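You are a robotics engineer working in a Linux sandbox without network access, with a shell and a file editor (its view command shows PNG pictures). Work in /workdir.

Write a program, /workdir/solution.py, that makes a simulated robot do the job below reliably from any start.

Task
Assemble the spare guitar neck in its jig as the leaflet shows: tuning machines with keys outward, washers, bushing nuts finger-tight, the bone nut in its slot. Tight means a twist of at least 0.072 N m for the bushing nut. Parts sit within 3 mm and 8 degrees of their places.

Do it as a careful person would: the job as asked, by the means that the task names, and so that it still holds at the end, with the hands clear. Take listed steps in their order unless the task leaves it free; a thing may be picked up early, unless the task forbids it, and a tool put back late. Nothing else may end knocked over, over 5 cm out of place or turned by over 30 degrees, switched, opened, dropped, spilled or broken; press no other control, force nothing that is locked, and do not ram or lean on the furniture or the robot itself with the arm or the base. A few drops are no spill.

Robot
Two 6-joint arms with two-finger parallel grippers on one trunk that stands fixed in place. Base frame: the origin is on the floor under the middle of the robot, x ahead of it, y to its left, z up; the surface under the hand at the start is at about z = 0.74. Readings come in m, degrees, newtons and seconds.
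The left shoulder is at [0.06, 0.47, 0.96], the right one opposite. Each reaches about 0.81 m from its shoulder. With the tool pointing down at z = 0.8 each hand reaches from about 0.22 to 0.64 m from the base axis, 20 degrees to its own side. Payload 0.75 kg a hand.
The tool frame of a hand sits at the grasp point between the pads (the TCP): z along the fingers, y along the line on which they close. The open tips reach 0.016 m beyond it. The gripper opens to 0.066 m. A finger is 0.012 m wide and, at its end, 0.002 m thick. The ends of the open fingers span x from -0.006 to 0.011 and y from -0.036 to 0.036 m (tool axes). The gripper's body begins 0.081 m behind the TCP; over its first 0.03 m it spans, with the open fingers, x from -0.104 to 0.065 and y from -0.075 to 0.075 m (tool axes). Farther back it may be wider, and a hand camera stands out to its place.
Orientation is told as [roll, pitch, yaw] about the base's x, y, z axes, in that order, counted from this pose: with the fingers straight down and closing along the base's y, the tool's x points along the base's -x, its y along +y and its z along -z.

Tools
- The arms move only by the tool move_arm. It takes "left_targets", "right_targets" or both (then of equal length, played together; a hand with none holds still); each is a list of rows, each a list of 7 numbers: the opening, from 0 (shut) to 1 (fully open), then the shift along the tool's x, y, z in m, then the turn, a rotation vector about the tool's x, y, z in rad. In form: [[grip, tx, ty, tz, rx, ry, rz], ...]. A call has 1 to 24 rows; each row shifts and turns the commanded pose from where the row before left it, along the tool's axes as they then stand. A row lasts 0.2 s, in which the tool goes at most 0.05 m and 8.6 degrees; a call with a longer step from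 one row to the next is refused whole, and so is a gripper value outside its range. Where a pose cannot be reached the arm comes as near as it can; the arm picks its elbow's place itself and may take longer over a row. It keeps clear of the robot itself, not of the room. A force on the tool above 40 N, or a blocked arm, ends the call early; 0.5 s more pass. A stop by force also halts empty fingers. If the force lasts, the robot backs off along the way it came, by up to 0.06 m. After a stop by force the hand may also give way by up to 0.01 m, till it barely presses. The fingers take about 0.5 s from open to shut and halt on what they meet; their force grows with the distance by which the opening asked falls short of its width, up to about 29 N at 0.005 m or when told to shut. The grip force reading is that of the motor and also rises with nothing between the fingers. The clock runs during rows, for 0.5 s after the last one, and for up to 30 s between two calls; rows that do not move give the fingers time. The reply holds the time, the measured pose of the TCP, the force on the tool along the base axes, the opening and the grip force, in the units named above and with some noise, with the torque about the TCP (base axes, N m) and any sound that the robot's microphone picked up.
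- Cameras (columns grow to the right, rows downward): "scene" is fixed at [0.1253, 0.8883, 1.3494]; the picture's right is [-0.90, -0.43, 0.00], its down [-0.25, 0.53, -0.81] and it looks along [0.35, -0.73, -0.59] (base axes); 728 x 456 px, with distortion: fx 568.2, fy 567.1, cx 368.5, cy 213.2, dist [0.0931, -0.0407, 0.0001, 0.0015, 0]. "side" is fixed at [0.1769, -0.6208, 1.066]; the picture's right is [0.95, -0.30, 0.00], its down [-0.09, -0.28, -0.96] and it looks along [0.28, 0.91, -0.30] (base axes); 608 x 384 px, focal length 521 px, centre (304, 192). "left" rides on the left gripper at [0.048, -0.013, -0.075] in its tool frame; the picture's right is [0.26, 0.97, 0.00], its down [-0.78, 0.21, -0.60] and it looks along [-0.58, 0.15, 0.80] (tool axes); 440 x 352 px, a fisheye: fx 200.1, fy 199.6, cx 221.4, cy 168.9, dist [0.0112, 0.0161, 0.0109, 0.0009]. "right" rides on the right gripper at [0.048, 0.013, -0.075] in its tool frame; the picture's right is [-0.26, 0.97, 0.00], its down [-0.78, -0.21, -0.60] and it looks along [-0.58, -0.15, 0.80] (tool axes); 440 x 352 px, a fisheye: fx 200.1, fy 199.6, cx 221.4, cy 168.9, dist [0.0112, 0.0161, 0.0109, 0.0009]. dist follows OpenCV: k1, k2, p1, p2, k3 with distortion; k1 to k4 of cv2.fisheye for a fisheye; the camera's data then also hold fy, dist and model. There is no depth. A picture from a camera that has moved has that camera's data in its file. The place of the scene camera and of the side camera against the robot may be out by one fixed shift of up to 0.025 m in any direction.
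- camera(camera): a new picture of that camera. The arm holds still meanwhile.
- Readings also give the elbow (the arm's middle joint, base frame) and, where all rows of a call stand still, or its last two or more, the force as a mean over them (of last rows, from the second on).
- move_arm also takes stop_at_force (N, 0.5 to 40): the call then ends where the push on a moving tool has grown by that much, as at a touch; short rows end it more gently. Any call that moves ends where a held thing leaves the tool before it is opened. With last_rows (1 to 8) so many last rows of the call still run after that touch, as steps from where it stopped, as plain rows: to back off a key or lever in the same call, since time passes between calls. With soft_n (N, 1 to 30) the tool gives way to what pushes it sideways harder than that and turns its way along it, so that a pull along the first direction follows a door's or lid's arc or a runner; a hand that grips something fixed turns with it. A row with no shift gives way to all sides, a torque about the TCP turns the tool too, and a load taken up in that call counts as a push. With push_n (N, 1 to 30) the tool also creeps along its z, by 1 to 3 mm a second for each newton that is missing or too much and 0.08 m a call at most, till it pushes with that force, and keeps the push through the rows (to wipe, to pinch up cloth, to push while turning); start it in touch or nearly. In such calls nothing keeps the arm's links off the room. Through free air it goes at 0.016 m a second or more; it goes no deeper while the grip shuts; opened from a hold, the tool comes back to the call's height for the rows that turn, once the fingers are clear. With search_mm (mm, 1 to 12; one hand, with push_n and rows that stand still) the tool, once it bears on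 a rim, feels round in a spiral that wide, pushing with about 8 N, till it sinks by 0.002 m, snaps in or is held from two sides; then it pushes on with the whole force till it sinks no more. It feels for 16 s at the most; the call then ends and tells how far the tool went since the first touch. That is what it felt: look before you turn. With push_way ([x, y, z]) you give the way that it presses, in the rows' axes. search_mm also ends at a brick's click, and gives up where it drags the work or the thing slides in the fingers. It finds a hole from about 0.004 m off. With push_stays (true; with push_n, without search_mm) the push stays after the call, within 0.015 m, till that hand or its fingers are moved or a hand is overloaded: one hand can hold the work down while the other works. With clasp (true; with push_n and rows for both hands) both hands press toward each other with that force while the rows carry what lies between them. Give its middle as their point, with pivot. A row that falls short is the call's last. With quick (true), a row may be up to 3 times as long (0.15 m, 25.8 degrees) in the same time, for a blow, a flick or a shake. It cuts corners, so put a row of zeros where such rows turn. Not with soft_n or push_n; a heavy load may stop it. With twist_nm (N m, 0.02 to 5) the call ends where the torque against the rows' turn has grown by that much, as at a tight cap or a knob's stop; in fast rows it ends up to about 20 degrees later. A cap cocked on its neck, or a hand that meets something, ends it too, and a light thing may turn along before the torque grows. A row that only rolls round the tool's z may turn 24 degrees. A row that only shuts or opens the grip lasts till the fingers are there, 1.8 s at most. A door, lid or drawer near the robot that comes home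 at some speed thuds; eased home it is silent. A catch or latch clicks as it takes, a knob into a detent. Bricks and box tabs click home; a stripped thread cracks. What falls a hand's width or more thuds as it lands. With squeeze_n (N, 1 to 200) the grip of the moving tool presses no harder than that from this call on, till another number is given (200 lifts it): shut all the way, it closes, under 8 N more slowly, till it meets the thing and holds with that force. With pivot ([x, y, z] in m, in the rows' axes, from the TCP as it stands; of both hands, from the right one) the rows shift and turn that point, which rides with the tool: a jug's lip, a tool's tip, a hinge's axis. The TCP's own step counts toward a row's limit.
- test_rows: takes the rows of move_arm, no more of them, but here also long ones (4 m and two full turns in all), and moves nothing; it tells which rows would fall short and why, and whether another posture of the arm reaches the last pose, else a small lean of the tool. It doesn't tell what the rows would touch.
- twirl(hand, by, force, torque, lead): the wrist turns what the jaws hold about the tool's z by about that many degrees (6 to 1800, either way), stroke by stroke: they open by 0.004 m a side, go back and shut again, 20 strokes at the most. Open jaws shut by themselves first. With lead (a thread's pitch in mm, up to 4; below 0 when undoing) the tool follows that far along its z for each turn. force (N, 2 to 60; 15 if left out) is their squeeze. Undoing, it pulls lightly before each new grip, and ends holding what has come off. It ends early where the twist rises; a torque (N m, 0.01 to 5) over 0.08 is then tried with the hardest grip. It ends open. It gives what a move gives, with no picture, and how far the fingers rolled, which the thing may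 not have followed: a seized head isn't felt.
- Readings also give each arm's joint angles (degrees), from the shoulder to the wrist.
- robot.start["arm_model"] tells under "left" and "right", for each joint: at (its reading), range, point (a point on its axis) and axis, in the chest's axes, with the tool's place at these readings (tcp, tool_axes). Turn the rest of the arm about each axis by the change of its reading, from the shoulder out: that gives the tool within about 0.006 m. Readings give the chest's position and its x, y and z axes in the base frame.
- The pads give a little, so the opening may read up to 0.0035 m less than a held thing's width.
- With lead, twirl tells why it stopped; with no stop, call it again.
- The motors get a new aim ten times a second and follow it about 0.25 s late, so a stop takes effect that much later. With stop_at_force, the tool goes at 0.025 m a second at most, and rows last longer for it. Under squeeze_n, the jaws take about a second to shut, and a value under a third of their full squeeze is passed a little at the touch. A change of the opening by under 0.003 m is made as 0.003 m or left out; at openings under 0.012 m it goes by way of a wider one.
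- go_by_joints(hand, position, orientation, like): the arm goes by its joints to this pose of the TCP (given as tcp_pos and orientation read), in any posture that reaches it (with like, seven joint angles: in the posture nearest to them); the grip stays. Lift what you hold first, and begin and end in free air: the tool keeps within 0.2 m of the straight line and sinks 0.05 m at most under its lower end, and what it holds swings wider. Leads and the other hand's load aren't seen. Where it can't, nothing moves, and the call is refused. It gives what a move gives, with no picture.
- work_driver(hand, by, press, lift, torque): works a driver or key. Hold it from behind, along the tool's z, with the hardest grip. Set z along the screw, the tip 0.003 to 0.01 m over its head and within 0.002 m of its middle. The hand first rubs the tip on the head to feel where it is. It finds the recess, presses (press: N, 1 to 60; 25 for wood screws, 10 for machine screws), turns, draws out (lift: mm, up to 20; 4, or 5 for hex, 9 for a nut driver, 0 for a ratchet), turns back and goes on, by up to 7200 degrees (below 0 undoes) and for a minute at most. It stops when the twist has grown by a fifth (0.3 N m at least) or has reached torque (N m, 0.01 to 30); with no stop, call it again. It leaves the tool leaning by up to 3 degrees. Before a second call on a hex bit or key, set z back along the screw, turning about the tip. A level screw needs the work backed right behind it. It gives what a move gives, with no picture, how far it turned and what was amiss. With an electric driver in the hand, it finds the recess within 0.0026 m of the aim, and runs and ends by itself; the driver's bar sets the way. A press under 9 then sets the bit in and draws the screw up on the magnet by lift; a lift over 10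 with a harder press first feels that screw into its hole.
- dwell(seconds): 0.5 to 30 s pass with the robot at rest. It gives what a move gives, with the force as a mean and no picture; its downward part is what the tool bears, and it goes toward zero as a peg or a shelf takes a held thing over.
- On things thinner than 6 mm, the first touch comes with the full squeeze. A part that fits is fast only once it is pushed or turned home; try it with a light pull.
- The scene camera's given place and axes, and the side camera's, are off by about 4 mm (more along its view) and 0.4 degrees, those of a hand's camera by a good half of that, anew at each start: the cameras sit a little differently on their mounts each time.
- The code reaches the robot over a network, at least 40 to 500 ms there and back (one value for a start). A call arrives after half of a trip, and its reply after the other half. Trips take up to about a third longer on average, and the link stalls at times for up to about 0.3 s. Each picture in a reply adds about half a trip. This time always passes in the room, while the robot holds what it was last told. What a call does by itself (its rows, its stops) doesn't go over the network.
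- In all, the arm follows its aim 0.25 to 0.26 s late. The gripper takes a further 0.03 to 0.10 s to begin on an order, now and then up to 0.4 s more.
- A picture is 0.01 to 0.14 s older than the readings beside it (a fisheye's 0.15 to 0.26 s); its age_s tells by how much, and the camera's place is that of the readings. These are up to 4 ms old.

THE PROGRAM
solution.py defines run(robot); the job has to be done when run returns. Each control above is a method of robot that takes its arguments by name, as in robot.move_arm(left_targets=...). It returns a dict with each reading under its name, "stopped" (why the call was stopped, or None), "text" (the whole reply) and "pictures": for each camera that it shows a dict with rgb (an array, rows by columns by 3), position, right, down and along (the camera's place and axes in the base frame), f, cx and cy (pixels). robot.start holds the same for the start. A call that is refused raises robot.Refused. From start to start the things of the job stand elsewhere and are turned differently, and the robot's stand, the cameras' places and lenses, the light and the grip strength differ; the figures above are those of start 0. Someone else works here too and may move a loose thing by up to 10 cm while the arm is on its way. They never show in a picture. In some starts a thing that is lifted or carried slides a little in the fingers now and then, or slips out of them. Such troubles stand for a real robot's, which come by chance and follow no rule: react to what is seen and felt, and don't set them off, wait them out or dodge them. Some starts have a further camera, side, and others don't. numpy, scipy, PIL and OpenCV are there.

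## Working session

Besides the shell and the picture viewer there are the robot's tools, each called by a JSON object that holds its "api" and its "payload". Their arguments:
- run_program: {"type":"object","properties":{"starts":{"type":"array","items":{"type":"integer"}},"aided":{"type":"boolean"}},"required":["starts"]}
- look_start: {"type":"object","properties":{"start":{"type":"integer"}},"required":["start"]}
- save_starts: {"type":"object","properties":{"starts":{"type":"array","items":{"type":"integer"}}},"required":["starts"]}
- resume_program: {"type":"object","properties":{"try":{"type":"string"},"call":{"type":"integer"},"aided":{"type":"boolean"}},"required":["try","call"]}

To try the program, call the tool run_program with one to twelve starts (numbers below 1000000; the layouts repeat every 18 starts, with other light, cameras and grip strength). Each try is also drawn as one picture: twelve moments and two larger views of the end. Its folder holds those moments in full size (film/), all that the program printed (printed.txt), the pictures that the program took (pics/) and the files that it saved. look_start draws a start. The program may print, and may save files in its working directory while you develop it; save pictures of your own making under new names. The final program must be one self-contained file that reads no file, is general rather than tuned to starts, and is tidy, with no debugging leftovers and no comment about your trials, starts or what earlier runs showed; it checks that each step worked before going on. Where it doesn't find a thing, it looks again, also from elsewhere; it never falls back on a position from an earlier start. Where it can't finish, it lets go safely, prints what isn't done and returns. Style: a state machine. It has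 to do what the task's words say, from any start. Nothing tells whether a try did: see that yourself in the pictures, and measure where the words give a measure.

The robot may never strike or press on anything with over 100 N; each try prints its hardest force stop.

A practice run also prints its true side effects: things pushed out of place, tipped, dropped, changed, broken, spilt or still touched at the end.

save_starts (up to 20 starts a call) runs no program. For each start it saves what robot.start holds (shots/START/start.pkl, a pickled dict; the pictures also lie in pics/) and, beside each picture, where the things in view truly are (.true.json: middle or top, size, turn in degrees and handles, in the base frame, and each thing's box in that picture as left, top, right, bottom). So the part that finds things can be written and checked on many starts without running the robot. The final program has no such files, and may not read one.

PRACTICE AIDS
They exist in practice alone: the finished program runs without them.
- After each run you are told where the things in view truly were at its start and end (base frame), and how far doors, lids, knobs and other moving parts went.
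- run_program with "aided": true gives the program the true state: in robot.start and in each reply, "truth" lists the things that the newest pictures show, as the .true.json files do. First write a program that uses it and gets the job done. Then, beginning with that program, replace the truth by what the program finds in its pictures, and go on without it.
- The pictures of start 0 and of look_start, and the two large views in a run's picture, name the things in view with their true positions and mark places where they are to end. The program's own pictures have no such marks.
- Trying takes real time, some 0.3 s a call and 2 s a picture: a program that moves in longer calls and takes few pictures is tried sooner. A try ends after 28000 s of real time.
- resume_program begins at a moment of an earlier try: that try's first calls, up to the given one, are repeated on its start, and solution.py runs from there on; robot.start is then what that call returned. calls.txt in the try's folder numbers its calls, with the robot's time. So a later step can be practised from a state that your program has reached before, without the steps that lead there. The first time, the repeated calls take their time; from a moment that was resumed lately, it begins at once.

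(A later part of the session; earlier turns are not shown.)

```bash
cd /workdir; cat src/e_parts.py
```

```text
# ---------------------------------------------------------------- the small parts and how they are seen

class Outline:
    """Edges by which a bright metal part is recognised; either side of an edge may be the darker one.

    No point counts for more than cap, so that one strong edge of something else does not pass for the part.
    """

    def __init__(self, *solids, cap=np.inf):
        self.solids, self.cap = solids, cap
        self.points, self.ways, self.radii, self.weights = np.zeros((0, 3)), np.zeros((0, 3)), np.zeros(0), np.zeros(0)

    def _add(self, points, ways, radius, weight):
        self.points, self.ways = np.r_[self.points, points], np.r_[self.ways, ways / norm(ways)[:, None]]
        self.radii, self.weights = np.r_[self.radii, [radius] * len(ways)], np.r_[self.weights, [weight] * len(ways)]
        return self

    def rim(self, corners, height, weight=1.0, each=1):
        """A level polygon, with so many points on each side."""
        corners = np.c_[corners, np.full(len(corners), height)]
        sides = np.repeat(np.roll(corners, -1, 0) - corners, each, 0)
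        shares = np.tile((np.arange(each) + 1) / (each + 1), len(corners))[:, None]
        return self._add(np.repeat(corners, each, 0) + shares * sides, sides, 0.0, weight)

    def rod(self, start, end, radius, weight=1.0, count=6):
        points, ways = np.linspace(start, end, count), np.tile(np.subtract(end, start), (count, 1))
        return self._add(points, ways, radius, weight)._add(points, ways, -radius, weight)

    def box(self, prism, weight=1.0, each=4):
        for start, end in zip(prism.lower, prism.upper):
            self._add(np.linspace(start, end, 5)[1:-1], np.tile(end - start, (3, 1)), 0.0, weight)
        return self.rim(prism.outline, prism.bottom, weight, each).rim(prism.outline, prism.top, weight, each)

    def seen_from(self, eye):
        """Points, directions and weights of the edges that show to an eye, given in the part's own frame."""
        sideways = np.cross(self.ways, eye - self.points)
        points = self.points + self.radii[:, None] * sideways / (norm(sideways)[:, None] + 1e-9)
        distances, shown = norm(points - eye), np.ones(len(points), bool)
        for solid in self.solids:
            near, _, far, _ = solid.crossing(eye, (points - eye) / distances[:, None])
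            shown &= np.minimum(far, distances) - near < 0.8
        return points[shown], self.ways[shown], self.weights[shown]

    def evidence(self, picture, poses):
        """For some poses near the first: the sum of the picture's edges along the outline, the weight seen and that due."""
        points, ways, weights = self.seen_from(carry(inverse(poses[0]), picture.eye))
        pixels = picture.project(carry(poses[0], points))
        along = picture.project(carry(poses[0], points + 0.1 * ways)) - pixels
        along, shown, sums = along / (norm(along)[:, None] + 1e-9), picture.shows(pixels), np.zeros(len(poses))
        if shown.any():
            cosine, sine = along[shown].T
            tensor = picture.edges(picture.project(carry_all(poses, points[shown])))
            across = np.maximum((tensor * np.c_[sine * sine, -2 * sine * cosine, cosine * cosine]).sum(-1), 0)
            lengthwise = np.maximum(tensor[..., 0] + tensor[..., 2] - across, 0)
            sums = np.minimum(np.log((np.sqrt(across) + 0.02) / (np.sqrt(lengthwise) + 0.02)), self.cap) @ weights[shown]
        return np.broadcast_arrays(sums, weights[shown].sum(), weights.sum())


class Glint:
    """A polished part that lies on its side mirrors the table and has no clear outline.

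    Each of its pieces shows as a busy patch in calm surroundings, with a bright streak along its middle. A piece is a
    rod, given by its ends along the part's x and z and by its radius.
    """

    def __init__(self, *pieces):
        rods = [(np.linspace(start, end, 5), radius) for start, end, radius in pieces]
        self.patches = np.array([line[:, None] + np.outer((-0.8, 0, 0.8), (line[-1] - line[0])[::-1] * [-1, 1])
                                 * radius / norm(line[-1] - line[0]) for line, radius in rods])
        grid = table_grid((-20, 50, -15, 55), 2.5).reshape(-1, 3)[:, :2]
        apart = norm(grid[:, None] - self.patches.reshape(-1, 2)).min(1)
        self.ring = grid[(apart > 5) & (apart < 7)]

    def evidence(self, picture, poses):
        up = poses[0][2, :3]
        axes = np.array([np.cross(up, Z) * np.sign(up[1]), Z])
        patches, ring = (picture.project(carry_all(poses, points.reshape(-1, 2) @ axes + 1.5 * up))
                         for points in (self.patches, self.ring))
        if not picture.shows(patches[0]).all():
            return np.broadcast_arrays(np.zeros(len(poses)), 0.0, 1.0)
        inside, outside = (np.minimum(np.log(np.sqrt(picture.edges(pixels)[..., ::2].sum(-1)) + 0.03), -1.5)
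                           for pixels in (patches, ring[:, picture.shows(ring[0])]))
        light = np.log(picture.read(patches).mean(-1) + 30).reshape(len(poses), -1, 5, 3)
        streak = np.clip(light[..., 1] - light[..., ::2].max(-1), -0.1, 0.3)
        pieces = inside.reshape(len(poses), -1, 15).mean(2) + 2 * streak.mean(2)
        return np.broadcast_arrays((pieces.mean(1) + pieces.min(1)) / 2 - outside.mean(1), 1.0, 1.0)


def outline_scores(pictures, outline, poses):
    sums, weights, due = np.sum([outline.evidence(picture, poses) for picture in pictures], 0)
    return sums / np.maximum(weights, 0.6 * due / len(pictures))


def fit_outline(pictures, outline, pose, spread, axes=np.eye(4), rounds=7, count=400):
    """The pose at which the outline suits the pictures best, and how well.

    It is sought within about this spread along and about some axes, which are given in the part's frame.
    """
    random = np.random.default_rng(0)
    mean, root = np.zeros(6), np.diag(np.asarray(spread, float))
    for index in range(rounds):
        steps = mean + random.standard_normal((count * (3 if index == 0 else 1), 6)) @ root.T
        steps[0] = mean
        moves = np.tile(np.eye(4), (len(steps), 1, 1))
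        moves[:, :3, :3], moves[:, :3, 3] = Rotation.from_rotvec(steps[:, 3:], degrees=True).as_matrix(), steps[:, :3]
        poses = pose @ axes @ moves @ inverse(axes)
        scores = outline_scores(pictures, outline, poses)
        order = np.argsort(0.01 * ((steps / (np.asarray(spread) + 1e-3)) ** 2).sum(1) - scores)
        elite = steps[order[:12]]
        mean = elite[0] if index < 2 else elite.mean(0)
        root = np.linalg.cholesky(np.cov(elite.T) + 0.12 * root @ root.T + 1e-12 * np.eye(6))
    return poses[order[0]], float(scores[order[0]])


def stadium(half_width, half_length, count=7):
    """Corners of a rectangle whose ends along y are rounded off."""
    angles = np.linspace(0, np.pi, count)
    cap = np.c_[half_width * np.cos(angles), half_length - half_width + half_width * np.sin(angles)]
    return np.r_[cap, -cap]


def grip_at(point, yaw, lean):
    """The tool with the middle of its fingertips at a point."""
    return shift(*point) @ pointing(yaw, lean) @ shift(*-TIP)


def tip_rise(lean):
    """How far the middle of a leaning fingertip lies above its lower corner."""
    return (TIP_X[1] - TIP_X[0]) / 2 * abs(np.sin(np.radians(lean)))


def lean_of(tool):
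    """How far a tool whose fingers close level leans forward."""
    return np.degrees(np.arctan2(-tool[2, 0], -tool[2, 2]))


def corner_grip(height, rise, lean):
    """The tool with its fingertips' lower corner at a height, and their edge at most rise higher on the part's axis."""
    half, angle = (TIP_X[1] - TIP_X[0]) / 2, np.radians(lean)
    ahead = max(half * np.cos(angle) - rise / max(abs(np.tan(angle)), 1e-6), 0.0)
    return grip_at((np.sign(lean) * ahead, 0, height + tip_rise(lean)), 0, lean)


def laid(rotation, centre, height):
    """A posture: a part so turned, with its centre at a height over the origin."""
    return shift(z=height) @ rotation @ shift(*-np.array(centre))


class Part(Body):
    """A small part. Its origin lies in the middle of its underside; TURNS about z leave it as it was.

    It is sought in POSTURES, on the parts board also in those ON_BOARD, and later also in those it may have FALLEN
    into; each comes with the yaws to try. It counts as seen where its OUTLINE scores SURE and its swatch lies within
    SHADES of the table's brightness.

    The fingers come down at OPENING, within AIM of their place and PRESS beyond it, and read GRIP once they hold it.
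    Its MAKESHIFTS are grasps that will do only for moving it. If it lies astray, it is pinched at its HANDLE.
    """

    COUNT, TURNS, AIM, PRESS, SWIVEL, SURE = 6, (0,), 0.8, 0.0, 18.0, 0.8
    POSTURES, ON_BOARD, FALLEN, MAKESHIFTS = [(np.eye(4), range(1))], [], [], []
    moves = 0

    def __init__(self, pose):
        super().__init__([], self.SOLIDS)
        self.pose, self.score, self.post, self.done = pose, 0.0, None, False

    @property
    def centre(self):
        return carry(self.pose, self.CENTRE)

    @property
    def outline(self):
        return self.LYING if lying(self.pose) else self.OUTLINE

    def level_axes(self):
        """The world's axes at the part's centre, in its own frame."""
        return inverse(self.pose) @ shift(*self.centre)

    def doubt(self):
        """Spread of a lying part's pose, in mm and degrees along and about the world's axes."""
        return np.array([0.8, 0.8, 0.3, 0, 0, 1.0])

    def turns(self, pose):
        return self.TURNS

    def grip(self, grasp):
        return self.GRIP

    def swatch(self):
        return carry(self.pose, self.SWATCH)

    def settled(self, pose):
        """The pose into which the part falls when it is let go in this one, just over the table."""
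        postures = [posture @ turn(Z, angle) for posture, _ in self.POSTURES + self.FALLEN for angle in self.TURNS]
        posture = max(postures, key=lambda posture: posture[2, :3] @ pose[2, :3])
        return upright(*carry(pose, self.CENTRE)[:2], 0, heading(pose @ inverse(posture))) @ posture


def astray(pose):
    return tilt_of(pose) > 55


def lying(pose):
    return 55 < tilt_of(pose) < 125


class Machine(Part):
    """A tuning machine; its key points along x."""

    NAME, GRIP, OPENING, AIM, HEIGHT = 'tuning machine', (16.5, 21.0), 30.0, 1.2, 41.5
    CENTRE, HANDLE, POST_GRIP = (0, 0, 5.4), (0, 0, 26), (2.5, 8.5)
    SOLIDS = [Prism(rectangle(-10, 10, -10, 10), 0, 11), Prism(circle(4, 8), 11, HEIGHT),
              Prism(rectangle(10, 24, -2.5, 2.5), 4, 10), Prism(stadium(7.8, 11.3, 4) + (31, 0), 4, 10)]
    HOUSING, KEY = rectangle(-9.25, 9.25, -9.25, 9.25), stadium(7.2, 11, 9) + (31.1, 0)
    OUTLINE = (Outline(Prism(HOUSING, 0, 10.8), Prism(KEY, 5, 9.1), Prism(circle(2.4), 10.8, HEIGHT))
               .rim(HOUSING, 10.8, each=6).rim(KEY, 9.1).rim(KEY, 5)
               .rod((12, 0, 7.4), (21, 0, 7.4), 1.85, 0.6, 4).rod((0, 0, 19), (0, 0, 37), 2.5, 0.6))
    LYING = Glint(((-8, 5.4), (8, 5.4), 5.4), ((0, 14), (0, 40), 3), ((12, 7), (36, 7), 2.8))
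    SURE, SWATCH, SHADES = 0.66, [(31, y, 8) for y in (-5, 0, 5)], (-0.8, 1)
    POSTURES = [(np.eye(4), range(0, 360, 6))]
    FALLEN = [(laid(turn(Y, -2.5) @ turn(X, roll), (0, 0, 5.4), 9.8), range(0, 360, 6)) for roll in (90, -90)]
    MAKESHIFTS = [grip_at((0, 0, 22), yaw, lean) for yaw in range(0, 360, 30) for lean in range(-24, 37, 12)]

    def grip(self, grasp):
        return self.POST_GRIP if carry(grasp, TIP)[2] > 15 else self.GRIP

    def grasps(self, pose):
        return [grip_at((0, 0, 5.4 + tip_rise(lean)), yaw, lean) for yaw in (0, 180) for lean in range(-32, 41, 4)]


class Washer(Part):
    NAME, GRIP, OPENING, PRESS = 'washer', (12.5, 16.5), 21.0, 2.0
    THICKNESS, CENTRE, TURNS = 1.8, (0, 0, 0.9), range(0, 360, 24)
    SOLIDS = [Prism(circle(8.2), 0, THICKNESS)]
    OUTLINE = LYING = Outline().rim(circle(7.9, 24), THICKNESS).rim(circle(4.6, 16), THICKNESS)
    SWATCH, SHADES = np.c_[circle(6.2, 8), np.full(8, THICKNESS)], (-0.95, 1)
    ON_BOARD = [(shift(z=PEG_SHOULDER - BOARD_TOP), range(1)), (laid(turn(Y, 35), CENTRE, 5.3), range(0, 360, 30))]

    def doubt(self):
        return np.array([0.8, 0.8, 0.6, 3, 3, 3] if tilt_of(self.pose) > 10 else [0.8, 0.8, 0, 0, 0, 0])

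    def turns(self, pose):
        """A leaning washer, which slopes down along its x, is taken only by its level diameter."""
        return (0,) if tilt_of(pose) > 10 else self.TURNS

    def grasps(self, pose):
        """Only upright fingers, set down on the surface, catch the rim of a washer that lies flat."""
        on_peg = abs(pose[2, 3] - PEG_SHOULDER) < 2
        leans = range(12, 45, 4) if tilt_of(pose) > 10 else range(0, 29 if on_peg else 1, 4)
        return [corner_grip(0.0, 0.6, lean) for lean in leans]


class Nut(Part):
    """A bushing nut, standing on its stem; two flats of its head face along y."""

    NAME, GRIP, OPENING = 'bushing nut', (9.0, 12.6), 18.0
    WIDTH, HEIGHT, STEM, TURNS = 10.4, 12.0, 7.0, range(0, 360, 60)
    CENTRE = HANDLE = (0, 0, 9.75)
    SOLIDS = [Prism(circle(6.5, 6), 0, HEIGHT)]
    OUTLINE = (Outline(Prism(circle(5.95, 6), 7.5, HEIGHT), Prism(circle(3.85, 14), 0, 7.5))
               .rim(circle(5.95, 6), HEIGHT, each=4).rim(circle(3.05, 14), HEIGHT, 2).rim(circle(6.2, 6), 7.5, 0.3, each=4)
               .rim(circle(3.9, 14), 0, 0.7).rim(circle(3.05, 14), 0).rod((0, 0, 1), (0, 0, 6), 3.9, 0.5, 4))
    ON_POST = Outline(Prism(circle(2.5), 0, 22)).rim(circle(5.95, 6), HEIGHT, each=4).rim(circle(3.05, 14), HEIGHT)
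    LYING, SHADES = Glint(((0, 1), (0, 6), 3.9), ((0, 8), (0, 11), 5.4)), (-4, -0.55)
    POSTURES = [(np.eye(4), range(0, 60, 15)), (laid(turn(X, 180), CENTRE, 2.25), range(0, 60, 15))]
    FALLEN = [(laid(turn(Y, 90) @ turn(Z, 90), CENTRE, WIDTH / 2), range(0, 360, 15))]
    MAKESHIFTS = [turn(Z, yaw) @ corner_grip(7.6, 1.0, lean) for yaw in (-20, 0, 20) for lean in range(-32, 41, 8)]

    def doubt(self):
        return np.array([0.8, 0.8, 0, 0, 0, 5.0])

    def swatch(self):
        """The mouth of its bore, if that faces up."""
        mouths = carry(self.pose, [(0, 0, 0), (0, 0, self.HEIGHT)])
        return mouths[mouths[:, 2] > mouths[:, 2].min() + 9]

    def grasps(self, pose):
        return [corner_grip(self.STEM + 0.6, 1.0, lean) for lean in range(0, 41, 4)]


class Bone(Part):
    """The bone nut; it is longest along x."""

    NAME, COUNT, GRIP, OPENING, SWIVEL, HEIGHT = 'bone nut', 1, (38.0, 44.0), 52.0, 0.0, 9.3
    CENTRE = HANDLE = (0, 0, HEIGHT / 2)
    SOLIDS = [Prism(rectangle(-21, 21, -2.5, 2.5), 0, HEIGHT)]
    OUTLINE = Outline(*SOLIDS).rim(SOLIDS[0].outline, HEIGHT, each=8).rim(SOLIDS[0].outline, 0, 0.5, each=8)
    LYING = Outline(*SOLIDS, cap=1.5).box(SOLIDS[0], each=6)
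    SWATCH, SHADES = [(x, 0, 8) for x in (-14, 0, 14)], (-0.4, 1)
    POSTURES, ON_BOARD = [], [(shift(z=PEDESTAL - BOARD_TOP), range(-90, 90, 6))]
    FALLEN = [(np.eye(4), range(-90, 90, 6)), (laid(turn(X, 90), CENTRE, 2.5), range(-90, 90, 6))]

    def grasps(self, pose):
        """By its ends, above what goes into the slot."""
        return [turn(Z, yaw) @ corner_grip(5.0, 0.8, lean) for yaw in (90, -90) for lean in range(0, 41, 4)]


KINDS = (Machine, Bone, Washer, Nut)
```

```bash
cd /workdir; cat src/k_survey.py src/l_finder.py
```

```text
# ---------------------------------------------------------------- getting to know the bench

ALL_ROUND = np.arange(-180, 180, 4)


def lattice(xs, ys):
    """Points on the table in rows that go back and forth."""
    return [np.array([x, y, 0.0]) for index, y in enumerate(ys) for x in xs[::1 if index % 2 else -1]]


def locate_jig(bench, count):
    """Make the jig, as all cameras together see it, the origin of the world; each time with the hands elsewhere."""
    views = bench.robot.start['pictures']
    for arm in bench.arms:
        arm.anchor(arm.command)
        if count:
            aside = -SIDES[arm.side] * (240 + 100 * np.sin(2.4 * count))
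            arm.travel(bench.calibration.base @ shift(320, aside, 1050) @ pointing(0, 15))
    if count:
        views = {name: bench.robot.camera(camera=name)['pictures'][name] for name in views}
    pictures = [Picture(view) for view in views.values()]
    for picture in pictures:
        picture.pose = shift(z=-TABLE_HEIGHT) @ picture.pose
    score, pose = search_body(pictures, bench.jig, 0.0, (100, 900, -500, 700), ALL_ROUND)
    debug('jig', round(100 * score), pose[:2, 3], heading(pose))
    if score < 0.42:
        raise Trouble('the jig is not in sight')
    bench.calibration.set_origin(shift(z=TABLE_HEIGHT) @ pose)
    bench.located = [bench.jig]


def orient(bench, arm):
    """Find the jig's plate in an arm's camera, and so where that arm stands; then look at it from other sides."""
    calibration, points = bench.calibration, np.array([(x, y, 15.0) for x in (-40, 40) for y in (-60, 150)])
    before = copy.deepcopy((calibration.errors, calibration.covariance))
    for distance, yaw in ((270, 0), (320, arm.bearing((0, 0))), (230, -arm.bearing((0, 0)) / 3)):
        calibration.errors, calibration.covariance = copy.deepcopy(before)
        if bench.take(arm).watch((-10, 20, 0), distance, yaw, 20.0):
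            narrow = arm.picture()
            arm.set_opening(FULL_OPENING)
            picture = arm.picture()
            score, pose = search_body([picture], bench.jig, 0.0, (-200, 200, -250, 750), np.arange(-12, 13, 4))
            calibration.absorb_points(picture, points, picture.project(carry(pose, points)), 4.0)
            fitting, due = calibration.absorb_edges(picture, [bench.jig]).get(bench.jig, (0, 1))
            debug('orient', arm.side, round(100 * score), pose[:2, 3], heading(pose), fitting, due)
            if fitting > max(40, 0.55 * due):
                break
    else:
        raise Trouble(f'the {arm.side} hand does not find the jig')
    pictures = [narrow, picture]
    for yaw in (1, 1.9):
        if arm.watch((-20, -10 * SIDES[arm.side], 0), 190, yaw * arm.bearing((0, 0))):
            pictures.append(bench.look(arm))
    if not calibration.absorb_fingers(arm.side, pictures):
        raise Trouble(f'the {arm.side} camera does not show its fingers')
    bench.oriented.append(arm)
    debug('fingers', calibration.errors[arm.side][18:21])


def look_over(bench, points, yaw=0.0, distance=200.0):
    """Pictures of these points, each from the arm that is nearer."""
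    pictures = []
    for arm in sorted(bench.arms, key=lambda arm: norm(arm.pose[:2, 3])):
        for point in points:
            if bench.nearer_arm(point) is arm and arm.vantage(point, distance, yaw) is not None:
                bench.take(arm).watch(point, distance, yaw)
                pictures.append(bench.look(arm))
    return pictures


def locate_body(bench, pictures, body, levels, yaws, spread):
    """Find a body that lies at one of these levels."""
    score, pose = max((search_body(pictures, body, level, TABLE, yaws, bench.located * (len(levels) == 1))
                       for level in levels), key=lambda entry: entry[0])
    debug('body', round(100 * score), pose[:3, 3], heading(pose))
    if score < 0.45:
        raise Trouble(f'the {"neck" if body is bench.neck else "parts board"} is not in sight')
    body.pose = pose
    bench.calibration.loosen(body, spread)
    bench.located.append(body)


def locate_bodies(bench, pictures):
    """Find the neck, at first on its rest, and the parts board; they then sharpen the pictures' poses."""
    flat = (4, 4, 0.01, 0.01, 0.01, 0.7)
    if bench.neck not in bench.located and bench.rest in bench.located:
        locate_body(bench, pictures, bench.neck, range(0, 61, 15), ALL_ROUND, (4, 4, 8, 2, 4, 1))
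    if bench.neck not in bench.located:
        locate_body(bench, pictures, bench.neck, [REST_TOP], ALL_ROUND, flat)
    if bench.board not in bench.located:
        locate_body(bench, pictures, bench.board, [0.0], ALL_ROUND / 2, flat)
    for picture in pictures:
        if bench.rest not in bench.located:
            bench.rest.pose = shift(z=-REST_TOP) @ bench.neck.pose
        bench.calibration.absorb_edges(picture, bench.bodies)
    bench.located = list(bench.bodies)
    debug('bodies', bench.neck.pose[:3, 3], heading(bench.neck.pose), bench.board.pose[:3, 3], heading(bench.board.pose))


def locate_table(bench, pictures):
    """Outline the part of the table that the pictures show."""
    grid = table_grid(TABLE, 2.0)
    pale = cv2.morphologyEx(np.uint8(likeness_map(pictures, grid, 'table') > 0.85), cv2.MORPH_OPEN, np.ones((9, 9)))
    if pale.sum() < 5000:
        raise Trouble('the table is not in sight')
    bench.table = Prism(cv2.convexHull(grid[pale > 0][:, :2].astype(np.float32))[:, 0], -1, 0)
    debug('table', bench.table.outline.min(0), bench.table.outline.max(0))


def survey(bench, count):
    """Look over the whole table, each time from other places, for whatever is not yet located."""
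    swerve = np.array([np.sin(2.4 * count), np.sin(1.7 * count), 0])
    columns = (-160, -55, 55, 160)[:3 + min(count, 1)]
    points = [point + (25, 55, 0) * swerve for point in lattice(columns, range(-200, 561, 126))]
    pictures = look_over(bench, points, 35 * swerve[0])
    if bench.table is None:
        locate_table(bench, pictures)
    if len(bench.located) < len(bench.bodies):
        locate_bodies(bench, pictures)
    find_parts(bench, pictures, count > 0)


def search_near(bench, part):
    """Look for a lost part where it was last, then round about."""
    centre, pictures = part.centre * [1, 1, 0], []
    for radius, count in ((25, 2), (95, 6)):
        if bench.missing(type(part)) > 0:
            before = len(bench.known(type(part)))
            pictures += look_over(bench, centre + np.c_[circle(radius, count), np.zeros(count)])
            find_parts(bench, pictures, True, 2)
            if len(bench.known(type(part))) > before:
                break


# ---------------------------------------------------------------- finding the small parts

WORK_AREA = (-300, 230, -270, 660)


def views_of(bench, pictures, point, count=3):
    """The pictures that show a place best, with nothing in the way."""
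    around = point + np.c_[circle(7, 4), np.zeros(4)]
    views = []
    for picture in pictures:
        quality, rays = picture.view_of(around).min(), around - picture.eye
        if quality > 0.02 and (trace(bench.located, picture.eye, rays / norm(rays)[:, None])[2] > norm(rays) - 6).all():
            views.append((quality, picture))
    views.sort(key=lambda view: -view[0])
    return [picture for quality, picture in views[:count] if quality > 0.15 * views[0][0]]


def cluttered_tiles(bench, pictures, area):
    """Groups of places at which the pictures agree that something small lies on the table or on the kit."""
    grid = table_grid(area, 1.5)
    grid[..., 2] = surface(grid, bench.supports())
    sums, weights = 0.0, 1e-6
    for picture in pictures:
        weight = cv2.erode(picture.view_of(grid + 8 * Z), np.ones((7, 7)))
        clutter = cv2.remap(picture.clutter(), picture.project(grid + 8 * Z).astype(np.float32), None, cv2.INTER_LINEAR)
        sums, weights = sums + weight * np.log(clutter + 0.01), weights + weight
    cluttered = (weights > 0.03) & (np.exp(sums / weights) > 0.037) & (grid[..., 2] < 50)
    cluttered[cluttered] = bench.inside_table(grid[cluttered]) > 3
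    for row, column in itertools.product(*(range(0, size, 10) for size in cluttered.shape)):
        tile = np.s_[row:row + 10, column:column + 10]
        if cluttered[tile].sum() > 5:
            yield grid[tile][cluttered[tile]]


def shaded_right(views, part):
    swatch = part.swatch()
    shades = np.concatenate([view.balance(view.read(view.project(swatch)))[view.shows(view.project(swatch))]
                             for view in views if len(swatch)] + [np.zeros((0, 3))])
    return len(shades) == 0 or part.SHADES[0] < (shades - COLOURS['table']).mean() < part.SHADES[1]


def recognise(bench, views, kind, places, fallen):
    """For each posture of a kind, the part that suits the views best at or near one of these places."""
    places = places[np.argsort(norm(places - places.mean(0)))]
    on_board = bool(surface(places[0], [bench.board]))
    for posture, yaws in kind.POSTURES + kind.ON_BOARD * on_board + kind.FALLEN * fallen:
        part, best = kind(posture), -1.0
        for yaw in yaws:
            poses = np.tile(turn(Z, yaw) @ posture, (len(places), 1, 1))
            poses[:, :3, 3] += places
            scores = outline_scores(views[:2] if len(yaws) > 20 else views, part.outline, poses)
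            if scores.max() > best:
                part.pose, best = poses[scores.argmax()], scores.max()
        if best > 0.55 * kind.SURE:
            spread = (0.8, 0.8, 0, 0, 0, (len(yaws) > 1) * yaws.step / 2)
            part.pose, part.score = fit_outline(views, part.outline, part.pose, spread, part.level_axes(), 5, 60)
            if shaded_right(views, part):
                yield part


def is_new(bench, part):
    """Whether a part has its place to itself."""
    return (all(norm(other.centre[:2] - part.centre[:2]) > 8 for other in bench.parts)
            and clearance(carry(part.pose, part.OUTLINE.points), 0, bench.parts + bench.bodies) > -0.8)


def find_parts(bench, pictures, fallen, credit=np.inf):
    """Add the missing parts that the pictures show to the bench; the large ones first, then the plainest."""
    kinds, found = [kind for kind in KINDS if bench.missing(kind)], []
    for places in cluttered_tiles(bench, pictures, WORK_AREA):
        views = views_of(bench, pictures, places.mean(0) + 8 * Z)
        if views:
            found += [part for kind in kinds for part in recognise(bench, views, kind, places, fallen)]
    for part in sorted(found, key=lambda part: (not isinstance(part, Machine), 0.3 * bench.mistrust(part) - part.score)):
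        if part.score > part.SURE and bench.missing(type(part)) and bench.mistrust(part) < credit and is_new(bench, part):
            bench.parts.append(part)
            debug('found', part.NAME, part.pose[:3, 3], round(tilt_of(part.pose)), round(100 * part.score))
```

```bash
cd /workdir; cat src/f_shop.py
```

```text
# ---------------------------------------------------------------- the bench: what stands where, and what can be done

TABLE = (-400, 400, -400, 800)
BACK_LEAN, TIPPING, BERTH = -36, 84, 12.0


class Bench:
    """Both arms and everything on the table."""

    def __init__(self, robot):
        self.jig, self.board, self.neck, self.rest = self.bodies = [make_jig(), make_board(), make_neck(), make_rest()]
        self.robot, self.calibration = robot, Calibration(robot.start, self.bodies)
        self.arms = [Arm(robot, side, self.calibration) for side in SIDES]
        self.left, self.right = self.arms
        self.located, self.parts, self.neck_seated = [], [], False
        self.table, self.oriented, self.lost, self.phantoms = None, [], [], []
        self.random, self.whim = np.random.default_rng(0), 0.0

    def look(self, arm):
        """A picture from an arm's camera, which also tells where that arm truly is."""
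        picture = arm.picture()
        picture.fits = self.calibration.absorb_edges(picture, self.located)
        return picture

    def take(self, arm):
        """Send the other arm out of this one's way."""
        for other in self.arms:
            home = self.calibration.base @ shift(300, -380 * SIDES[other.side], 930) @ pointing(20 * SIDES[other.side], 0)
            if other is not arm and norm(other.pose[:3, 3] - home[:3, 3]) > 40:
                other.travel(home)
        return arm

    def supports(self):
        """What a small part may lie on."""
        return [self.jig, self.board, self.rest] + [self.neck] * self.neck_seated

    def nearer_arm(self, point):
        return min(self.arms, key=lambda arm: norm(point - self.calibration.shoulder(arm.side)))

    def known(self, kind):
        return [part for part in self.parts if isinstance(part, kind)]

    def missing(self, kind):
        return kind.COUNT - len(self.known(kind))

    def loose(self, kind):
        return [part for part in self.known(kind) if part.post is None]

    def open_posts(self, kind):
        return [post for post in POSTS if all(part.post != post for part in self.known(kind))]

    def lose(self, part, in_vain=False):
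        """Give up what was known of a part, but for the place near which it is to be sought.

        A place where a hand went in vain is less believed from now on.
        """
        self.parts.remove(part)
        self.lost.append(part)
        self.phantoms += [part] * in_vain

    def mistrust(self, part):
        return sum(other.NAME == part.NAME and norm(other.centre[:2] - part.centre[:2]) < 8 for other in self.phantoms)

    def on_headstock(self, post, height=0.0, yaw=0.0):
        return upright(*carry(self.neck.pose, (*post, HEAD_THICKNESS + height)), yaw)

    def room(self, arm, pose, opening, spared, heights=(3, 12, 30)):
        """Clearance of a hand that comes down to a pose, from everything but the spared things."""
        points, needed = hand_points(arm.side, opening)
        points = np.concatenate([carry(pose, points) + height * Z for height in heights])
        needed, low = np.tile(needed, len(heights)), points[:, 2] < 75
        if not low.any():
            return 10.0
        obstacles = [thing for thing in self.bodies + self.parts if thing not in spared]
        return min(clearance(points[low], needed[low], obstacles), (points[:, 2] - needed).min())

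    def relief(self, spared, cell=3.0):
        """A function that tells the height of what stands near points; a part that is not found may stand anywhere."""
        def cells(points):
            return np.clip((points[:, :2] - TABLE[::2]) / cell, 0, np.subtract(heights.shape[::-1], 1)).astype(np.int32)

        unknown = Machine if self.missing(Machine) else Nut
        heights = np.full(table_grid(TABLE, cell).shape[1::-1], unknown.HEIGHT, np.float32)
        solids = [carry(thing.pose, np.r_[prism.lower, prism.upper])
                  for thing in self.bodies + self.parts if thing is not spared for prism in thing.solids]
        for corners in sorted(solids, key=lambda corners: corners[:, 2].max()):
            cv2.fillConvexPoly(heights, cv2.convexHull(cells(corners)), float(max(corners[:, 2].max(), unknown.HEIGHT)))
        heights = cv2.dilate(heights, np.ones((9, 9)))
        return lambda points: heights.T[tuple(cells(points).T)]

    def widest(self, arm, part, pose):
        """The opening for fingers that come or go beside a part: a wide one is less apt to brush it."""
        openings = part.OPENING + np.array([8.0, 4.0]) * (not part.PRESS)
        return next((opening for opening in openings if self.room(arm, pose, opening, [part]) > 2), part.OPENING)

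    def merit(self, arm, part, grasp, poses):
        """How well an arm can hold a part by a grasp in all these poses; below zero where it can't.

        After a trouble the bench's whim blurs the merits, so that the same way is not tried over and over.
        """
        if not all(arm.reaches(pose @ grasp) for pose in poses):
            return -10.0
        room = min(self.room(arm, pose @ grasp, part.OPENING, [part]) for pose in poses)
        slack = LONGEST_REACH - max(arm.stretch(pose @ grasp) for pose in poses)
        roll = abs(self.calibration.joints(arm.side, poses[0] @ grasp, exact=False)[5])
        ease = min(slack, 10) / 10 + 1.5 * abs((poses[0] @ grasp)[2, 2]) ** 4 - 0.1 * roll
        return room if room < 0 else (min(room, 3.0) + ease) * (1 - self.whim * self.random.random())

    def best_turn(self, arm, part, grasp, pose):
        """Of the poses that are alike for a part, the best for a grasp, with its merit."""
        poses = [pose @ turn(Z, angle) for angle in part.turns(pose)]
        return max(((self.merit(arm, part, grasp, [pose]), pose) for pose in poses), key=lambda entry: entry[0])

    def ways(self, part, rate, grasps=None):
        """Arms and grasps for a part, the best first, each with the merit that rate gives it."""
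        ways = [(rate(arm, grasp), arm, grasp)
                for arm in self.arms for grasp in (part.grasps(part.pose) if grasps is None else grasps)]
        return sorted((way for way in ways if way[0] > 0), key=lambda way: -way[0])

    def best_way(self, part, ways, pose):
        """Of these ways, the best that also works where the part has this pose."""
        best = (0.0, None, None)
        for merit, arm, grasp in ways:
            if merit > best[0]:
                best = max(best, (min(merit, self.best_turn(arm, part, grasp, pose)[0]), arm, grasp), key=lambda way: way[0])
        return best

    def foreseen(self):
        """The bench as it will be with the machines and the neck in the jig, but without the loose parts."""
        later, neck = copy.copy(self), copy.copy(self.neck)
        neck.pose = NECK_SEATED
        later.bodies = [neck if body is self.neck else body for body in self.bodies]
        later.parts = [Machine(pocket_pose(post)) for post in POSTS]
        return later

    def inside_table(self, points):
        """How far these points lie from the table's edge."""
        return (self.table.levels[2:] - points @ self.table.normals[2:].T).min(-1)

    def free_room(self, part, pose):
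        """Clearance of a part in a pose from everything else and from the table's edge."""
        corners, others = carry(pose, part.corners), [thing for thing in self.bodies + self.parts if thing is not part]
        return min(clearance(corners, 2.0, others), self.inside_table(corners).min() / 8)

    def spare_places(self, near):
        """Places on the bare table between the robot and the jig, the nearest to a point first."""
        places = table_grid((-294, -50, -220, 560), 12.0)[:, ::2].reshape(-1, 3)
        places = places[(surface(places, self.bodies) == 0) & (self.inside_table(places) > 15)]
        return places[np.argsort(norm(places[:, :2] - near[:2]))]

    def stopover(self, part, rate):
        """How to take a part and where to put it down, so that it can be taken on well: merit, arm, grasp, pose."""
        first_ways, last_ways = self.takings(part), self.ways(part, rate, part.grasps(np.eye(4)))
        between = np.mean([self.calibration.shoulder(side) for side in SIDES], 0) + 330 * X
        best = (0.0, None, None, None)
        for count, place in enumerate(self.spare_places(between) if first_ways and last_ways else []):
            for yaw in range(0, 360 // len(part.TURNS), 15):
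                pose = upright(*place, yaw)
                room = self.free_room(part, pose)
                if room > best[0]:
                    onward = self.best_way(part, last_ways, pose)[0]
                    if onward > best[0]:
                        merit, arm, grasp = self.best_way(part, first_ways, pose)
                        best = max(best, (min(merit, onward, room), arm, grasp, pose), key=lambda way: way[0])
            if best[0] > 0 and best[0] > min(3.5, first_ways[0][0], last_ways[0][0]) - count / 40:
                break
        merit, arm, grasp, pose = best
        return merit, arm, grasp, self.best_turn(arm, part, grasp, pose)[1] if merit else None

    def resting_poses(self, arm, part, grasp, lean):
        """Roomy poses on the table in which an arm can set a part down with its tool at a lean, the nearest first."""
        later = self.foreseen()
        for place in self.spare_places(part.centre):
            roomy = min(clearance(place + np.c_[circle(14), np.full(12, height)], 0, later.bodies + later.parts)
                        for height in (2, 25)) > 9 and self.inside_table(place) > 35
            for yaw in sorted(range(-180, 180, 15), key=abs) * bool(roomy):
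                tool = pointing(arm.bearing(place) + yaw, lean)
                pose = tool @ inverse(grasp)
                lowest = np.r_[carry(pose, part.corners), carry(tool, TIP_CORNERS)][:, 2].min()
                pose = shift(*(place - carry(pose, part.CENTRE))[:2], -lowest) @ pose
                if (arm.reaches(shift(z=SAFE_HEIGHT) @ pose @ grasp) and self.free_room(part, pose) > 4.5
                        and all(gap(type(part)(pose), seat) > BERTH + 6 for seat in later.parts)
                        and self.merit(arm, part, grasp, [pose]) > 3.5 * (1 - self.whim)):
                    yield pose

    def pinches(self, part, pose, leans, sides=(0,)):
        """Ways to pinch a part that lies astray, with the tool facing where the part's axis points, or aside from that."""
        inverted = tilt_of(pose) > 160
        yaws = heading(pose) + np.array(part.TURNS) if inverted else [np.degrees(np.arctan2(pose[1, 2], pose[0, 2]))]
        ways = []
        for yaw, lean in itertools.product(np.add.outer(yaws, sides).ravel(), leans):
            point = carry(pose, part.HANDLE) + 2.5 * pointing(yaw, lean)[:3, 2]
            point[2] = max(point[2], surface(point, self.supports()) + 0.4 + tip_rise(lean))
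            grasp = inverse(pose) @ grip_at(point, yaw, lean)
            ways += [(self.merit(arm, part, grasp, [pose, shift(z=40) @ pose]), arm, grasp) for arm in self.arms]
        return sorted((way for way in ways if way[0] > 0), key=lambda way: -way[0])

    def takings(self, part, makeshifts=True):
        """All ways to take a part as it lies, the best first."""
        if astray(part.pose):
            return self.pinches(part, part.pose, range(-32, 45, 4), (0, 180))
        ways = self.ways(part, lambda arm, grasp: self.best_turn(arm, part, grasp, part.pose)[0])
        if makeshifts and max((way[0] for way in ways), default=0) < 4:
            ways += self.ways(part, lambda arm, grasp: 0.8 * self.best_turn(arm, part, grasp, part.pose)[0], part.MAKESHIFTS)
        return sorted(ways, key=lambda way: -way[0])

    def rearrangement(self, part):
        """A move that leaves a part lying better, if there is one: arm, grasp and the pose in which to set it down.

        One that lies astray is taken with the hand leaning back and set down with it leaning forward, which tips it
        by nearly a quarter turn. Otherwise, or where the hand can't lean back, it is taken as it lies to a roomy place.
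        """
        tippings = self.pinches(part, part.pose, [BACK_LEAN]) if astray(part.pose) else []
        for ways, angle in ((tippings, TIPPING), (self.takings(part), 0)):
            for _, arm, grasp in ways[:4]:
                for pose in self.resting_poses(arm, part, grasp, lean_of(part.pose @ grasp) + angle):
                    then = part.settled(pose)
                    if not astray(then) or all(self.pinches(part, nudge(then, [0, 0, 0, 0, 0, yaw]), [BACK_LEAN])
                                               for yaw in (-0.15, 0.15)):
                        return arm, grasp, pose
        return None

    def in_the_way(self):
        """Loose parts that crowd an empty pocket, and those that can hardly be taken once the machines and the neck are in."""
        later, seats = self.foreseen(), [Machine(pocket_pose(post)) for post in self.open_posts(Machine)[:1]]
        for part in self.parts:
            if part.post is None and any(gap(part, seat) < BERTH for seat in seats):
                yield part
        for part in self.loose(Nut) + self.loose(Washer):
            then = max((way[0] for way in later.takings(part, False)), default=0)
            if then < 3 and max((way[0] for way in self.takings(part)), default=0) > then + 0.5:
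                yield part

    def choose(self, parts, posts, rate):
        """The next move for parts of one kind: part, post, arm, grasp and, if it has to go in two stages, a stopover.

        The parts are shared out among the posts so that as many as possible go straight there.
        """
        rates = [remembered(functools.partial(rate, post)) for post in posts]
        plans = []
        for part in parts:
            taking = remembered(lambda arm, grasp: self.best_turn(arm, part, grasp, part.pose)[0])
            plans.append([(self.ways(part, lambda arm, grasp: giving(arm, grasp) > 0 and min(
                giving(arm, grasp), taking(arm, grasp))) + [(0.0, None, None)])[0] for giving in rates])
        merits = np.array([[plan[0] for plan in row] for row in plans])
        pairs = sorted(zip(*linear_sum_assignment(-np.sqrt(merits))), key=lambda pair: pair[1])
        for row, column in pairs:
            if merits[row, column] > 2.5:
                return parts[row], posts[column], *plans[row][column][1:], None
        row, column = np.unravel_index(merits.argmax(), merits.shape)
        best = (merits[row, column], parts[row], posts[column], *plans[row][column][1:], None)
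        for row in sorted(range(len(parts)), key=lambda row: -parts[row].pose[1, 3]):
            column = dict(pairs).get(row, 0)
            merit, *move = self.stopover(parts[row], rates[column])
            best = max(best, (0.7 * merit, parts[row], posts[column], *move), key=lambda plan: plan[0])
            if best[0] > 2:
                break
        if best[0] > 0:
            return best[1:]
        raise Trouble(f'no {parts[0].NAME} can be reached')


def gap(first, second):
    """About how far two things lie apart, up to 30 mm."""
    return 20 + min(clearance(carry(one.pose, one.corners), 20, [other]) for one, other in ((first, second), (second, first)))


def remembered(rate):
    """The same rating of an arm and a grasp, worked out only once for each."""
    known = {}

    def recall(arm, grasp):
        key = arm.side, grasp.tobytes()
        if key not in known:
            known[key] = rate(arm, grasp)
        return known[key]

    return recall
```

```bash
cd /workdir; cat src/g_skills.py src/m_job.py
```

```text
# ---------------------------------------------------------------- handling parts

def sight(pictures, part, spread):
    """Correct a part's pose from pictures of it; tells whether they show it there."""
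    pose, part.score = fit_outline(pictures, part.OUTLINE, part.pose, spread, part.level_axes())
    debug('sight', part.NAME, (step_between(part.pose, pose) * [1, 1, 1, 57, 57, 57]).round(1), round(part.score, 2))
    if part.score > 0.7 * part.SURE:
        part.pose = pose
    return part.score > 0.7 * part.SURE


def inspect(bench, arm, part):
    """Look at a part from close by, as it may have been moved or misjudged. Tells whether it lies about as expected."""
    pictures, expected = [bench.look(arm)], part.pose
    seen = sight(pictures, part, 2 * part.doubt())
    if not seen or isinstance(part, Nut):
        places = table_grid((-6, 6.1, -6, 6.1), 1.0).reshape(-1, 3) + part.centre
        places[:, 2] = surface(places, bench.supports())
        rivals = [rival for rival in recognise(bench, pictures, type(part), places, True) if rival.score > 0.9 * part.SURE]
        debug('rivals', [(round(100 * rival.score), round(tilt_of(rival.pose))) for rival in rivals])
        best = max(rivals, key=lambda rival: rival.score, default=None)
        if best is not None and best.score > part.score + 0.2:
            part.pose = best.pose
        elif not seen:
            bench.lose(part, True)
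            raise Trouble(f'a {part.NAME} is not where it was')
    step = step_between(expected, part.pose)
    return norm(step[:3]) < 4 and np.degrees(norm(step[3:])) < 14


def centred(held):
    """A part's pose in the hand once the pads have drawn it to their middle and squared its faces along y."""
    facing = np.sign(held[1, 1]) * (abs(held[1, 1]) > 0.93)
    return nudge(held, np.r_[0, -held[1, 3], 0, np.cross(facing * held[:3, 1], Y)])


def in_hand(bench, arm):
    """Look how a part lies in the hand, where it may have slid or swivelled between the pads; tells whether it's seen.

    One picture can't tell a slide along the line of sight, so none is sought.
    """
    picture, part, held = bench.look(arm), arm.load, arm.held
    if not arm.holds():
        raise Trouble(f'the fingers have lost a {part.NAME}')
    pinch = carry(held, carry(inverse(held), TIP - 2 * Z) * Z)
    ray = pinch - bench.calibration.mount(arm.side)[:3, 3]
    axes = inverse(held) @ shift(*pinch) @ turn(Y, np.degrees(np.arctan2(ray[0], ray[2])))
    pose, score = fit_outline([picture], part.OUTLINE, arm.load_pose, (1, 0.15, 0, 0, 0, 0), axes)
    swivelled, its_score = fit_outline([picture], part.OUTLINE, arm.load_pose, (1.5, 0.15, 0, 0, part.SWIVEL, 0), axes, count=800)
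    angle = np.degrees(norm(step_between(pose, swivelled)[3:]))
    if angle > 4 and its_score > score + 0.12 + angle / 150:
        pose, score = swivelled, its_score
    debug('in hand', (step_between(np.eye(4), inverse(arm.load_pose) @ pose) * [1, 1, 1, 57, 57, 57]).round(1), round(score * 100), round(its_score * 100))
    if score > 0.2:
        part.pose, arm.held = pose, inverse(arm.pose) @ pose
    return score > 0.2


def check_hand(bench, arm):
    if not in_hand(bench, arm):
        raise Trouble(f'a {arm.load.NAME} does not lie well in the hand')


def pick(bench, arm, part, grasp):
    """Take a part and lift it. Tells whether it did; it doesn't if the part proves to lie otherwise."""
    least, most = part.grip(grasp)
    if not astray(part.pose):
        part.pose = bench.best_turn(arm, part, grasp, part.pose)[1]
    opening = bench.widest(arm, part, part.pose @ grasp)
    bench.take(arm).travel(shift(z=40) @ part.pose @ grasp, opening)
    if not inspect(bench, arm, part):
        return False
    arm.slide(arm.standoff(part.pose @ grasp))
    if not sight([bench.look(arm)], part, part.doubt()):
        return False
    miss = arm.land(part.pose @ grasp, part.AIM, press=part.PRESS)
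    debug('landed', miss)
    if norm(miss[:2]) > 3 or miss[2] > 2.5:
        bench.lose(part, True)
        raise Trouble(f'the fingers do not get down round a {part.NAME}')
    if part.PRESS:
        arm.stay()
    arm.set_opening(0)
    debug('picked', (inverse(arm.pose) @ part.pose)[:3, 3] - inverse(grasp)[:3, 3], arm.opening)
    if not least < arm.opening < most:
        arm.set_opening(opening)
        bench.lose(part, True)
        raise Trouble(f'the fingers have missed a {part.NAME}')
    arm.load, arm.held, arm.width = part, centred(inverse(arm.pose) @ part.pose), arm.opening
    arm.slide(shift(z=15) @ arm.pose)
    in_hand(bench, arm)
    return True


def convey(bench, arm, goal, pace=16.0):
    """Carry a part gently to a pose, no higher than what stands in the way asks, so that a fall does little harm."""
    relief, poses = bench.relief(arm.load), arm.sweep(arm.pose, goal, pace)
    heights = np.array([pose[2, 3] + (relief(arm.bulk(pose)) + 9 - arm.bulk(pose)[:, 2]).max() for pose in poses])
    heights[[0, -1]] = np.maximum(heights[[0, -1]], [arm.pose[2, 3], goal[2, 3]])
    apart = np.abs(np.subtract.outer(range(len(poses)), range(len(poses))))
    arm.pass_through(poses, (heights - 0.6 * pace * np.maximum(apart - 1, 0)).max(1), goal, None, pace)


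def release(bench, arm):
    """Let go without a jerk and draw the hand up."""
    part, arm.load = arm.load, None
    arm.set_opening(bench.widest(arm, part, arm.pose))
    arm.slide(shift(z=30) @ arm.pose)


def put_down(bench, arm, pose):
    """Set the part that an arm holds down on the bare table."""
    part = arm.load
    convey(bench, arm, arm.standoff(pose @ inverse(arm.held)))
    planned = pose @ inverse(arm.held)
    in_hand(bench, arm)
    tool = max((pose @ inverse(arm.held), planned), key=arm.reaches)
    lowest = np.r_[carry(tool @ arm.held, part.corners), carry(tool, TIP_CORNERS)][:, 2].min()
    miss = arm.land(shift(z=-lowest) @ tool, 2.0, press=2.0)
    debug('put down', arm.load_pose[:3, 3], round(tilt_of(arm.load_pose)), miss)
    part.pose = part.settled(arm.load_pose)
    release(bench, arm)


def set_aside(bench, arm):
    """Empty a hand after a trouble: put down the part that it holds, or take note that it's gone."""
    part = arm.load
    if part.post is not None:
        return release(bench, arm)
    if not arm.holds():
        part.pose = arm.load_pose
        bench.lose(part)
        return release(bench, arm)
    grasp = inverse(arm.held)
    for lean in sorted(range(-32, 45, 4), key=lambda lean: abs(lean - lean_of(part.settled(arm.load_pose) @ grasp))):
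        for pose in bench.resting_poses(arm, part, grasp, lean):
            return put_down(bench, arm, pose)
    raise Trouble(f'there is no room to put down a {part.NAME}')


def rearrange(bench, parts):
    """Move the first of these parts that can be moved to where it lies better; tells whether there was one."""
    for part in parts:
        move = bench.rearrangement(part) if part.moves < 6 else None
        if move is not None:
            arm, grasp, pose = move
            debug('fetch', 'aside', part.NAME, part.pose[:3, 3], round(tilt_of(part.pose)), arm.side, round(lean_of(part.pose @ grasp)), pose[:2, 3].round(), round(lean_of(pose @ grasp)))
            part.moves += 1
            if pick(bench, arm, part, grasp):
                put_down(bench, arm, pose)
            return True
    return False


def fetch(bench, kind, posts, rate):
    """Get a part of this kind into a hand that can take it to one of the posts; returns the arm and the post."""
    for _ in range(10):
        if not bench.loose(kind):
            raise Missing(f'no loose {kind.NAME} is in sight')
        ready = [part for part in bench.loose(kind) if not astray(part.pose)]
        if not ready:
            if rearrange(bench, bench.loose(kind)):
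                continue
            break
        part, post, arm, grasp, stopover = bench.choose(ready, posts, rate)
        debug('fetch', kind.NAME, part.pose[:3, 3], round(tilt_of(part.pose)), post, arm.side, round(lean_of(part.pose @ grasp)), None if stopover is None else stopover[:2, 3].round())
        if pick(bench, arm, part, grasp):
            if stopover is None:
                return arm, post
            put_down(bench, arm, stopover)
    raise Trouble(f'no {kind.NAME} can be brought to its place')


# ---------------------------------------------------------------- tuning machines

def cornered(arm, seat, tilt, inset, height):
    """A machine tipped onto the corner away from its key and toward the arm, so far in from the pocket's corner."""
    side = np.sign((arm.calibration.shoulder(arm.side) - seat[:3, 3]) @ seat[:3, 1])
    corner = np.array([-9.6, 9.6 * side, 0])
    return (seat @ shift(*corner) @ shift(inset, -side * inset, height) @ turn(Y, -tilt) @ turn(X, -side * tilt)
            @ shift(*-corner))


def seat_machine(bench, arm, seat):
    """Dip one corner into the pocket, slide it against both walls and stand the machine up there."""
    def tool(*stage):
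        return cornered(arm, seat, *stage) @ inverse(arm.held)

    convey(bench, arm, shift(z=16) @ seat @ inverse(arm.held))
    for inset in (3, 5, 4, 6):
        check_hand(bench, arm)
        if bench.room(arm, tool(0, 0, 0), round(arm.opening), [arm.load]) < -2:
            raise Trouble('a tuning machine has swivelled in the hand')
        arm.approach(tool(7, inset, 0))
        arm.glide(tool(7, inset, 0), free=False)
        arm.work([tool(7, -3.5, -1), tool(4, -3.5, -2), tool(0, -3.5, -5), tool(0, 0, -6)], pace=3)
        off = inverse(seat) @ arm.load_pose
        debug('seat', off[:3, 3], round(tilt_of(off), 1), round(heading(off), 1))
        if norm(off[:2, 3]) < 3.2 and off[2, 3] < 1.5:
            arm.stay()
            arm.load.pose = seat
            return release(bench, arm)
        arm.work([shift(z=8) @ arm.pose])
        arm.slide(shift(z=16) @ seat @ inverse(arm.held))
    raise Trouble('a tuning machine does not go into its pocket')


def stands_in_pocket(pictures, machine):
    """Look whether a machine stands flat in its pocket; if it doesn't, it keeps the pose in which it is seen."""
    seat = machine.pose = pocket_pose(machine.post)
    seen = sight(pictures, machine, (0.8, 0.8, 0.8, 3, 3, 2))
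    off = inverse(seat) @ machine.pose
    debug('machine', machine.post, off[:3, 3], round(tilt_of(off), 1), round(heading(off), 1))
    machine.done = seen and off[2, 3] < 1.6 and norm(carry(off, (0, 0, 35))[:2]) < 3.2
    machine.pose = seat if machine.done else machine.pose
    return machine.done


def check_machines(bench):
    """Look from several sides whether the machines in the jig stand flat; any other counts as loose again."""
    pictures = look_over(bench, [np.array([x, y, 20.0]) for x in (-25, 25) for y in (-25, 25)], distance=170)
    amiss = [machine for machine in bench.known(Machine) if machine.post and not stands_in_pocket(pictures, machine)]
    for machine in amiss:
        machine.post = None
        if machine.score < 0.7 * machine.SURE:
            bench.lose(machine)
    if amiss:
        raise Trouble('a tuning machine does not stand flat in its pocket')


def fit_machine(bench, post):
    seat, model = pocket_pose(post), Machine(np.eye(4))
    arm, _ = fetch(bench, Machine, [post],
                   lambda _, arm, grasp: bench.merit(arm, model, grasp, [seat, cornered(arm, seat, 7, 2.5, 2)]))
    machine = arm.load
    seat_machine(bench, arm, seat)
    machine.post = post
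    if not stands_in_pocket([bench.look(arm)], machine):
        check_machines(bench)


# ---------------------------------------------------------------- the state machine

class Job:
    """The leaflet's steps as states. Each does one piece of work, checks it and returns the state that follows.

    A trouble leads through recover and search back to the first state; the states whose work stands pass on at once.
    """

    PATIENCE = 10

    def __init__(self, robot):
        self.bench, self.state = Bench(robot), self.orient
        self.surveys, self.troubles, self.fewest_left = 0, 0, np.inf

    def run(self):
        while self.state is not None:
            try:
                self.state = self.state()
            except (Trouble, self.bench.robot.Refused) as trouble:
                self.state = self.react(trouble)
            if len(self.left_to_do()) < self.fewest_left:
                self.troubles, self.fewest_left = 0, len(self.left_to_do())
            self.bench.whim = min(self.troubles, 4) / 10
            milestone(self)
        for item in self.left_to_do():
            print('Not done:', item)

    def react(self, trouble):
        print(f'{self.state.__name__}: {trouble}')
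        debug('TROUBLE', self.state.__name__, repr(trouble))
        self.troubles += 1
        if self.troubles > self.PATIENCE:
            return self.finish if self.troubles < self.PATIENCE + 4 else None
        return self.survey if isinstance(trouble, Missing) else self.recover

    def left_to_do(self):
        bench = self.bench

        def each(kind, words):
            return [f'a {kind.NAME} {words}'] * (kind.COUNT - sum(part.done for part in bench.known(kind)))

        return (each(Machine, 'is not in its pocket') + ['the neck is not in the jig'] * (not bench.neck_seated)
                + each(Washer, 'is not on its post') + each(Nut, 'is not tight') + each(Bone, 'is not in its slot'))

    def orient(self):
        bench = self.bench
        if not bench.oriented:
            locate_jig(bench, self.troubles)
        for arm in bench.arms[::-1]:
            if arm not in bench.oriented:
                orient(bench, arm)
        return self.machines if len(bench.located) == len(bench.bodies) else self.survey

    def survey(self):
        self.surveys += 1
        survey(self.bench, self.surveys - 1)
        return self.machines

    def machines(self):
        bench = self.bench
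        if bench.missing(Machine):
            raise Missing('a tuning machine is not in sight')
        if not bench.neck_seated and rearrange(bench, bench.in_the_way()):
            return self.machines
        if not bench.open_posts(Machine):
            return self.neck
        fit_machine(bench, bench.open_posts(Machine)[0])
        return self.machines

    def neck(self):
        if not self.bench.neck_seated:
            fit_neck(self.bench)
        return self.washers

    def washers(self):
        posts = self.bench.open_posts(Washer)
        if not posts:
            return self.nuts
        fit_washer(self.bench, posts)
        return self.washers

    def nuts(self):
        started = [nut for nut in self.bench.known(Nut) if nut.post is not None and not nut.done]
        if started:
            tighten_nut(self.bench, started[0])
        elif self.bench.open_posts(Nut):
            start_nut(self.bench, self.bench.open_posts(Nut))
        else:
            return self.bone
        return self.nuts

    def bone(self):
        if self.left_to_do():
            fit_bone(self.bench)
        return self.finish

    def recover(self):
        free_hands(self.bench)
        return self.search

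    def search(self):
        while self.bench.lost:
            search_near(self.bench, self.bench.lost.pop())
        return self.orient

    def finish(self):
        free_hands(self.bench)
        self.bench.take(None)
        return None


def free_hands(bench):
    """Let go of whatever the hands hold, without dropping it, and draw them up."""
    for arm in bench.arms:
        arm.send(arm.still(2))
        if arm.load is bench.neck:
            lay_neck(bench)
        elif arm.load is not None:
            set_aside(bench, arm)
        elif arm.aloft(arm.pose)[2, 3] > arm.pose[2, 3] + 1:
            arm.stay()
            arm.set_opening(max(arm.grip * FULL_OPENING, min(arm.opening + 10, FULL_OPENING) * (arm.grip == 0)))
            arm.slide(arm.aloft(arm.pose))


def run(robot):
    Job(robot).run()
```

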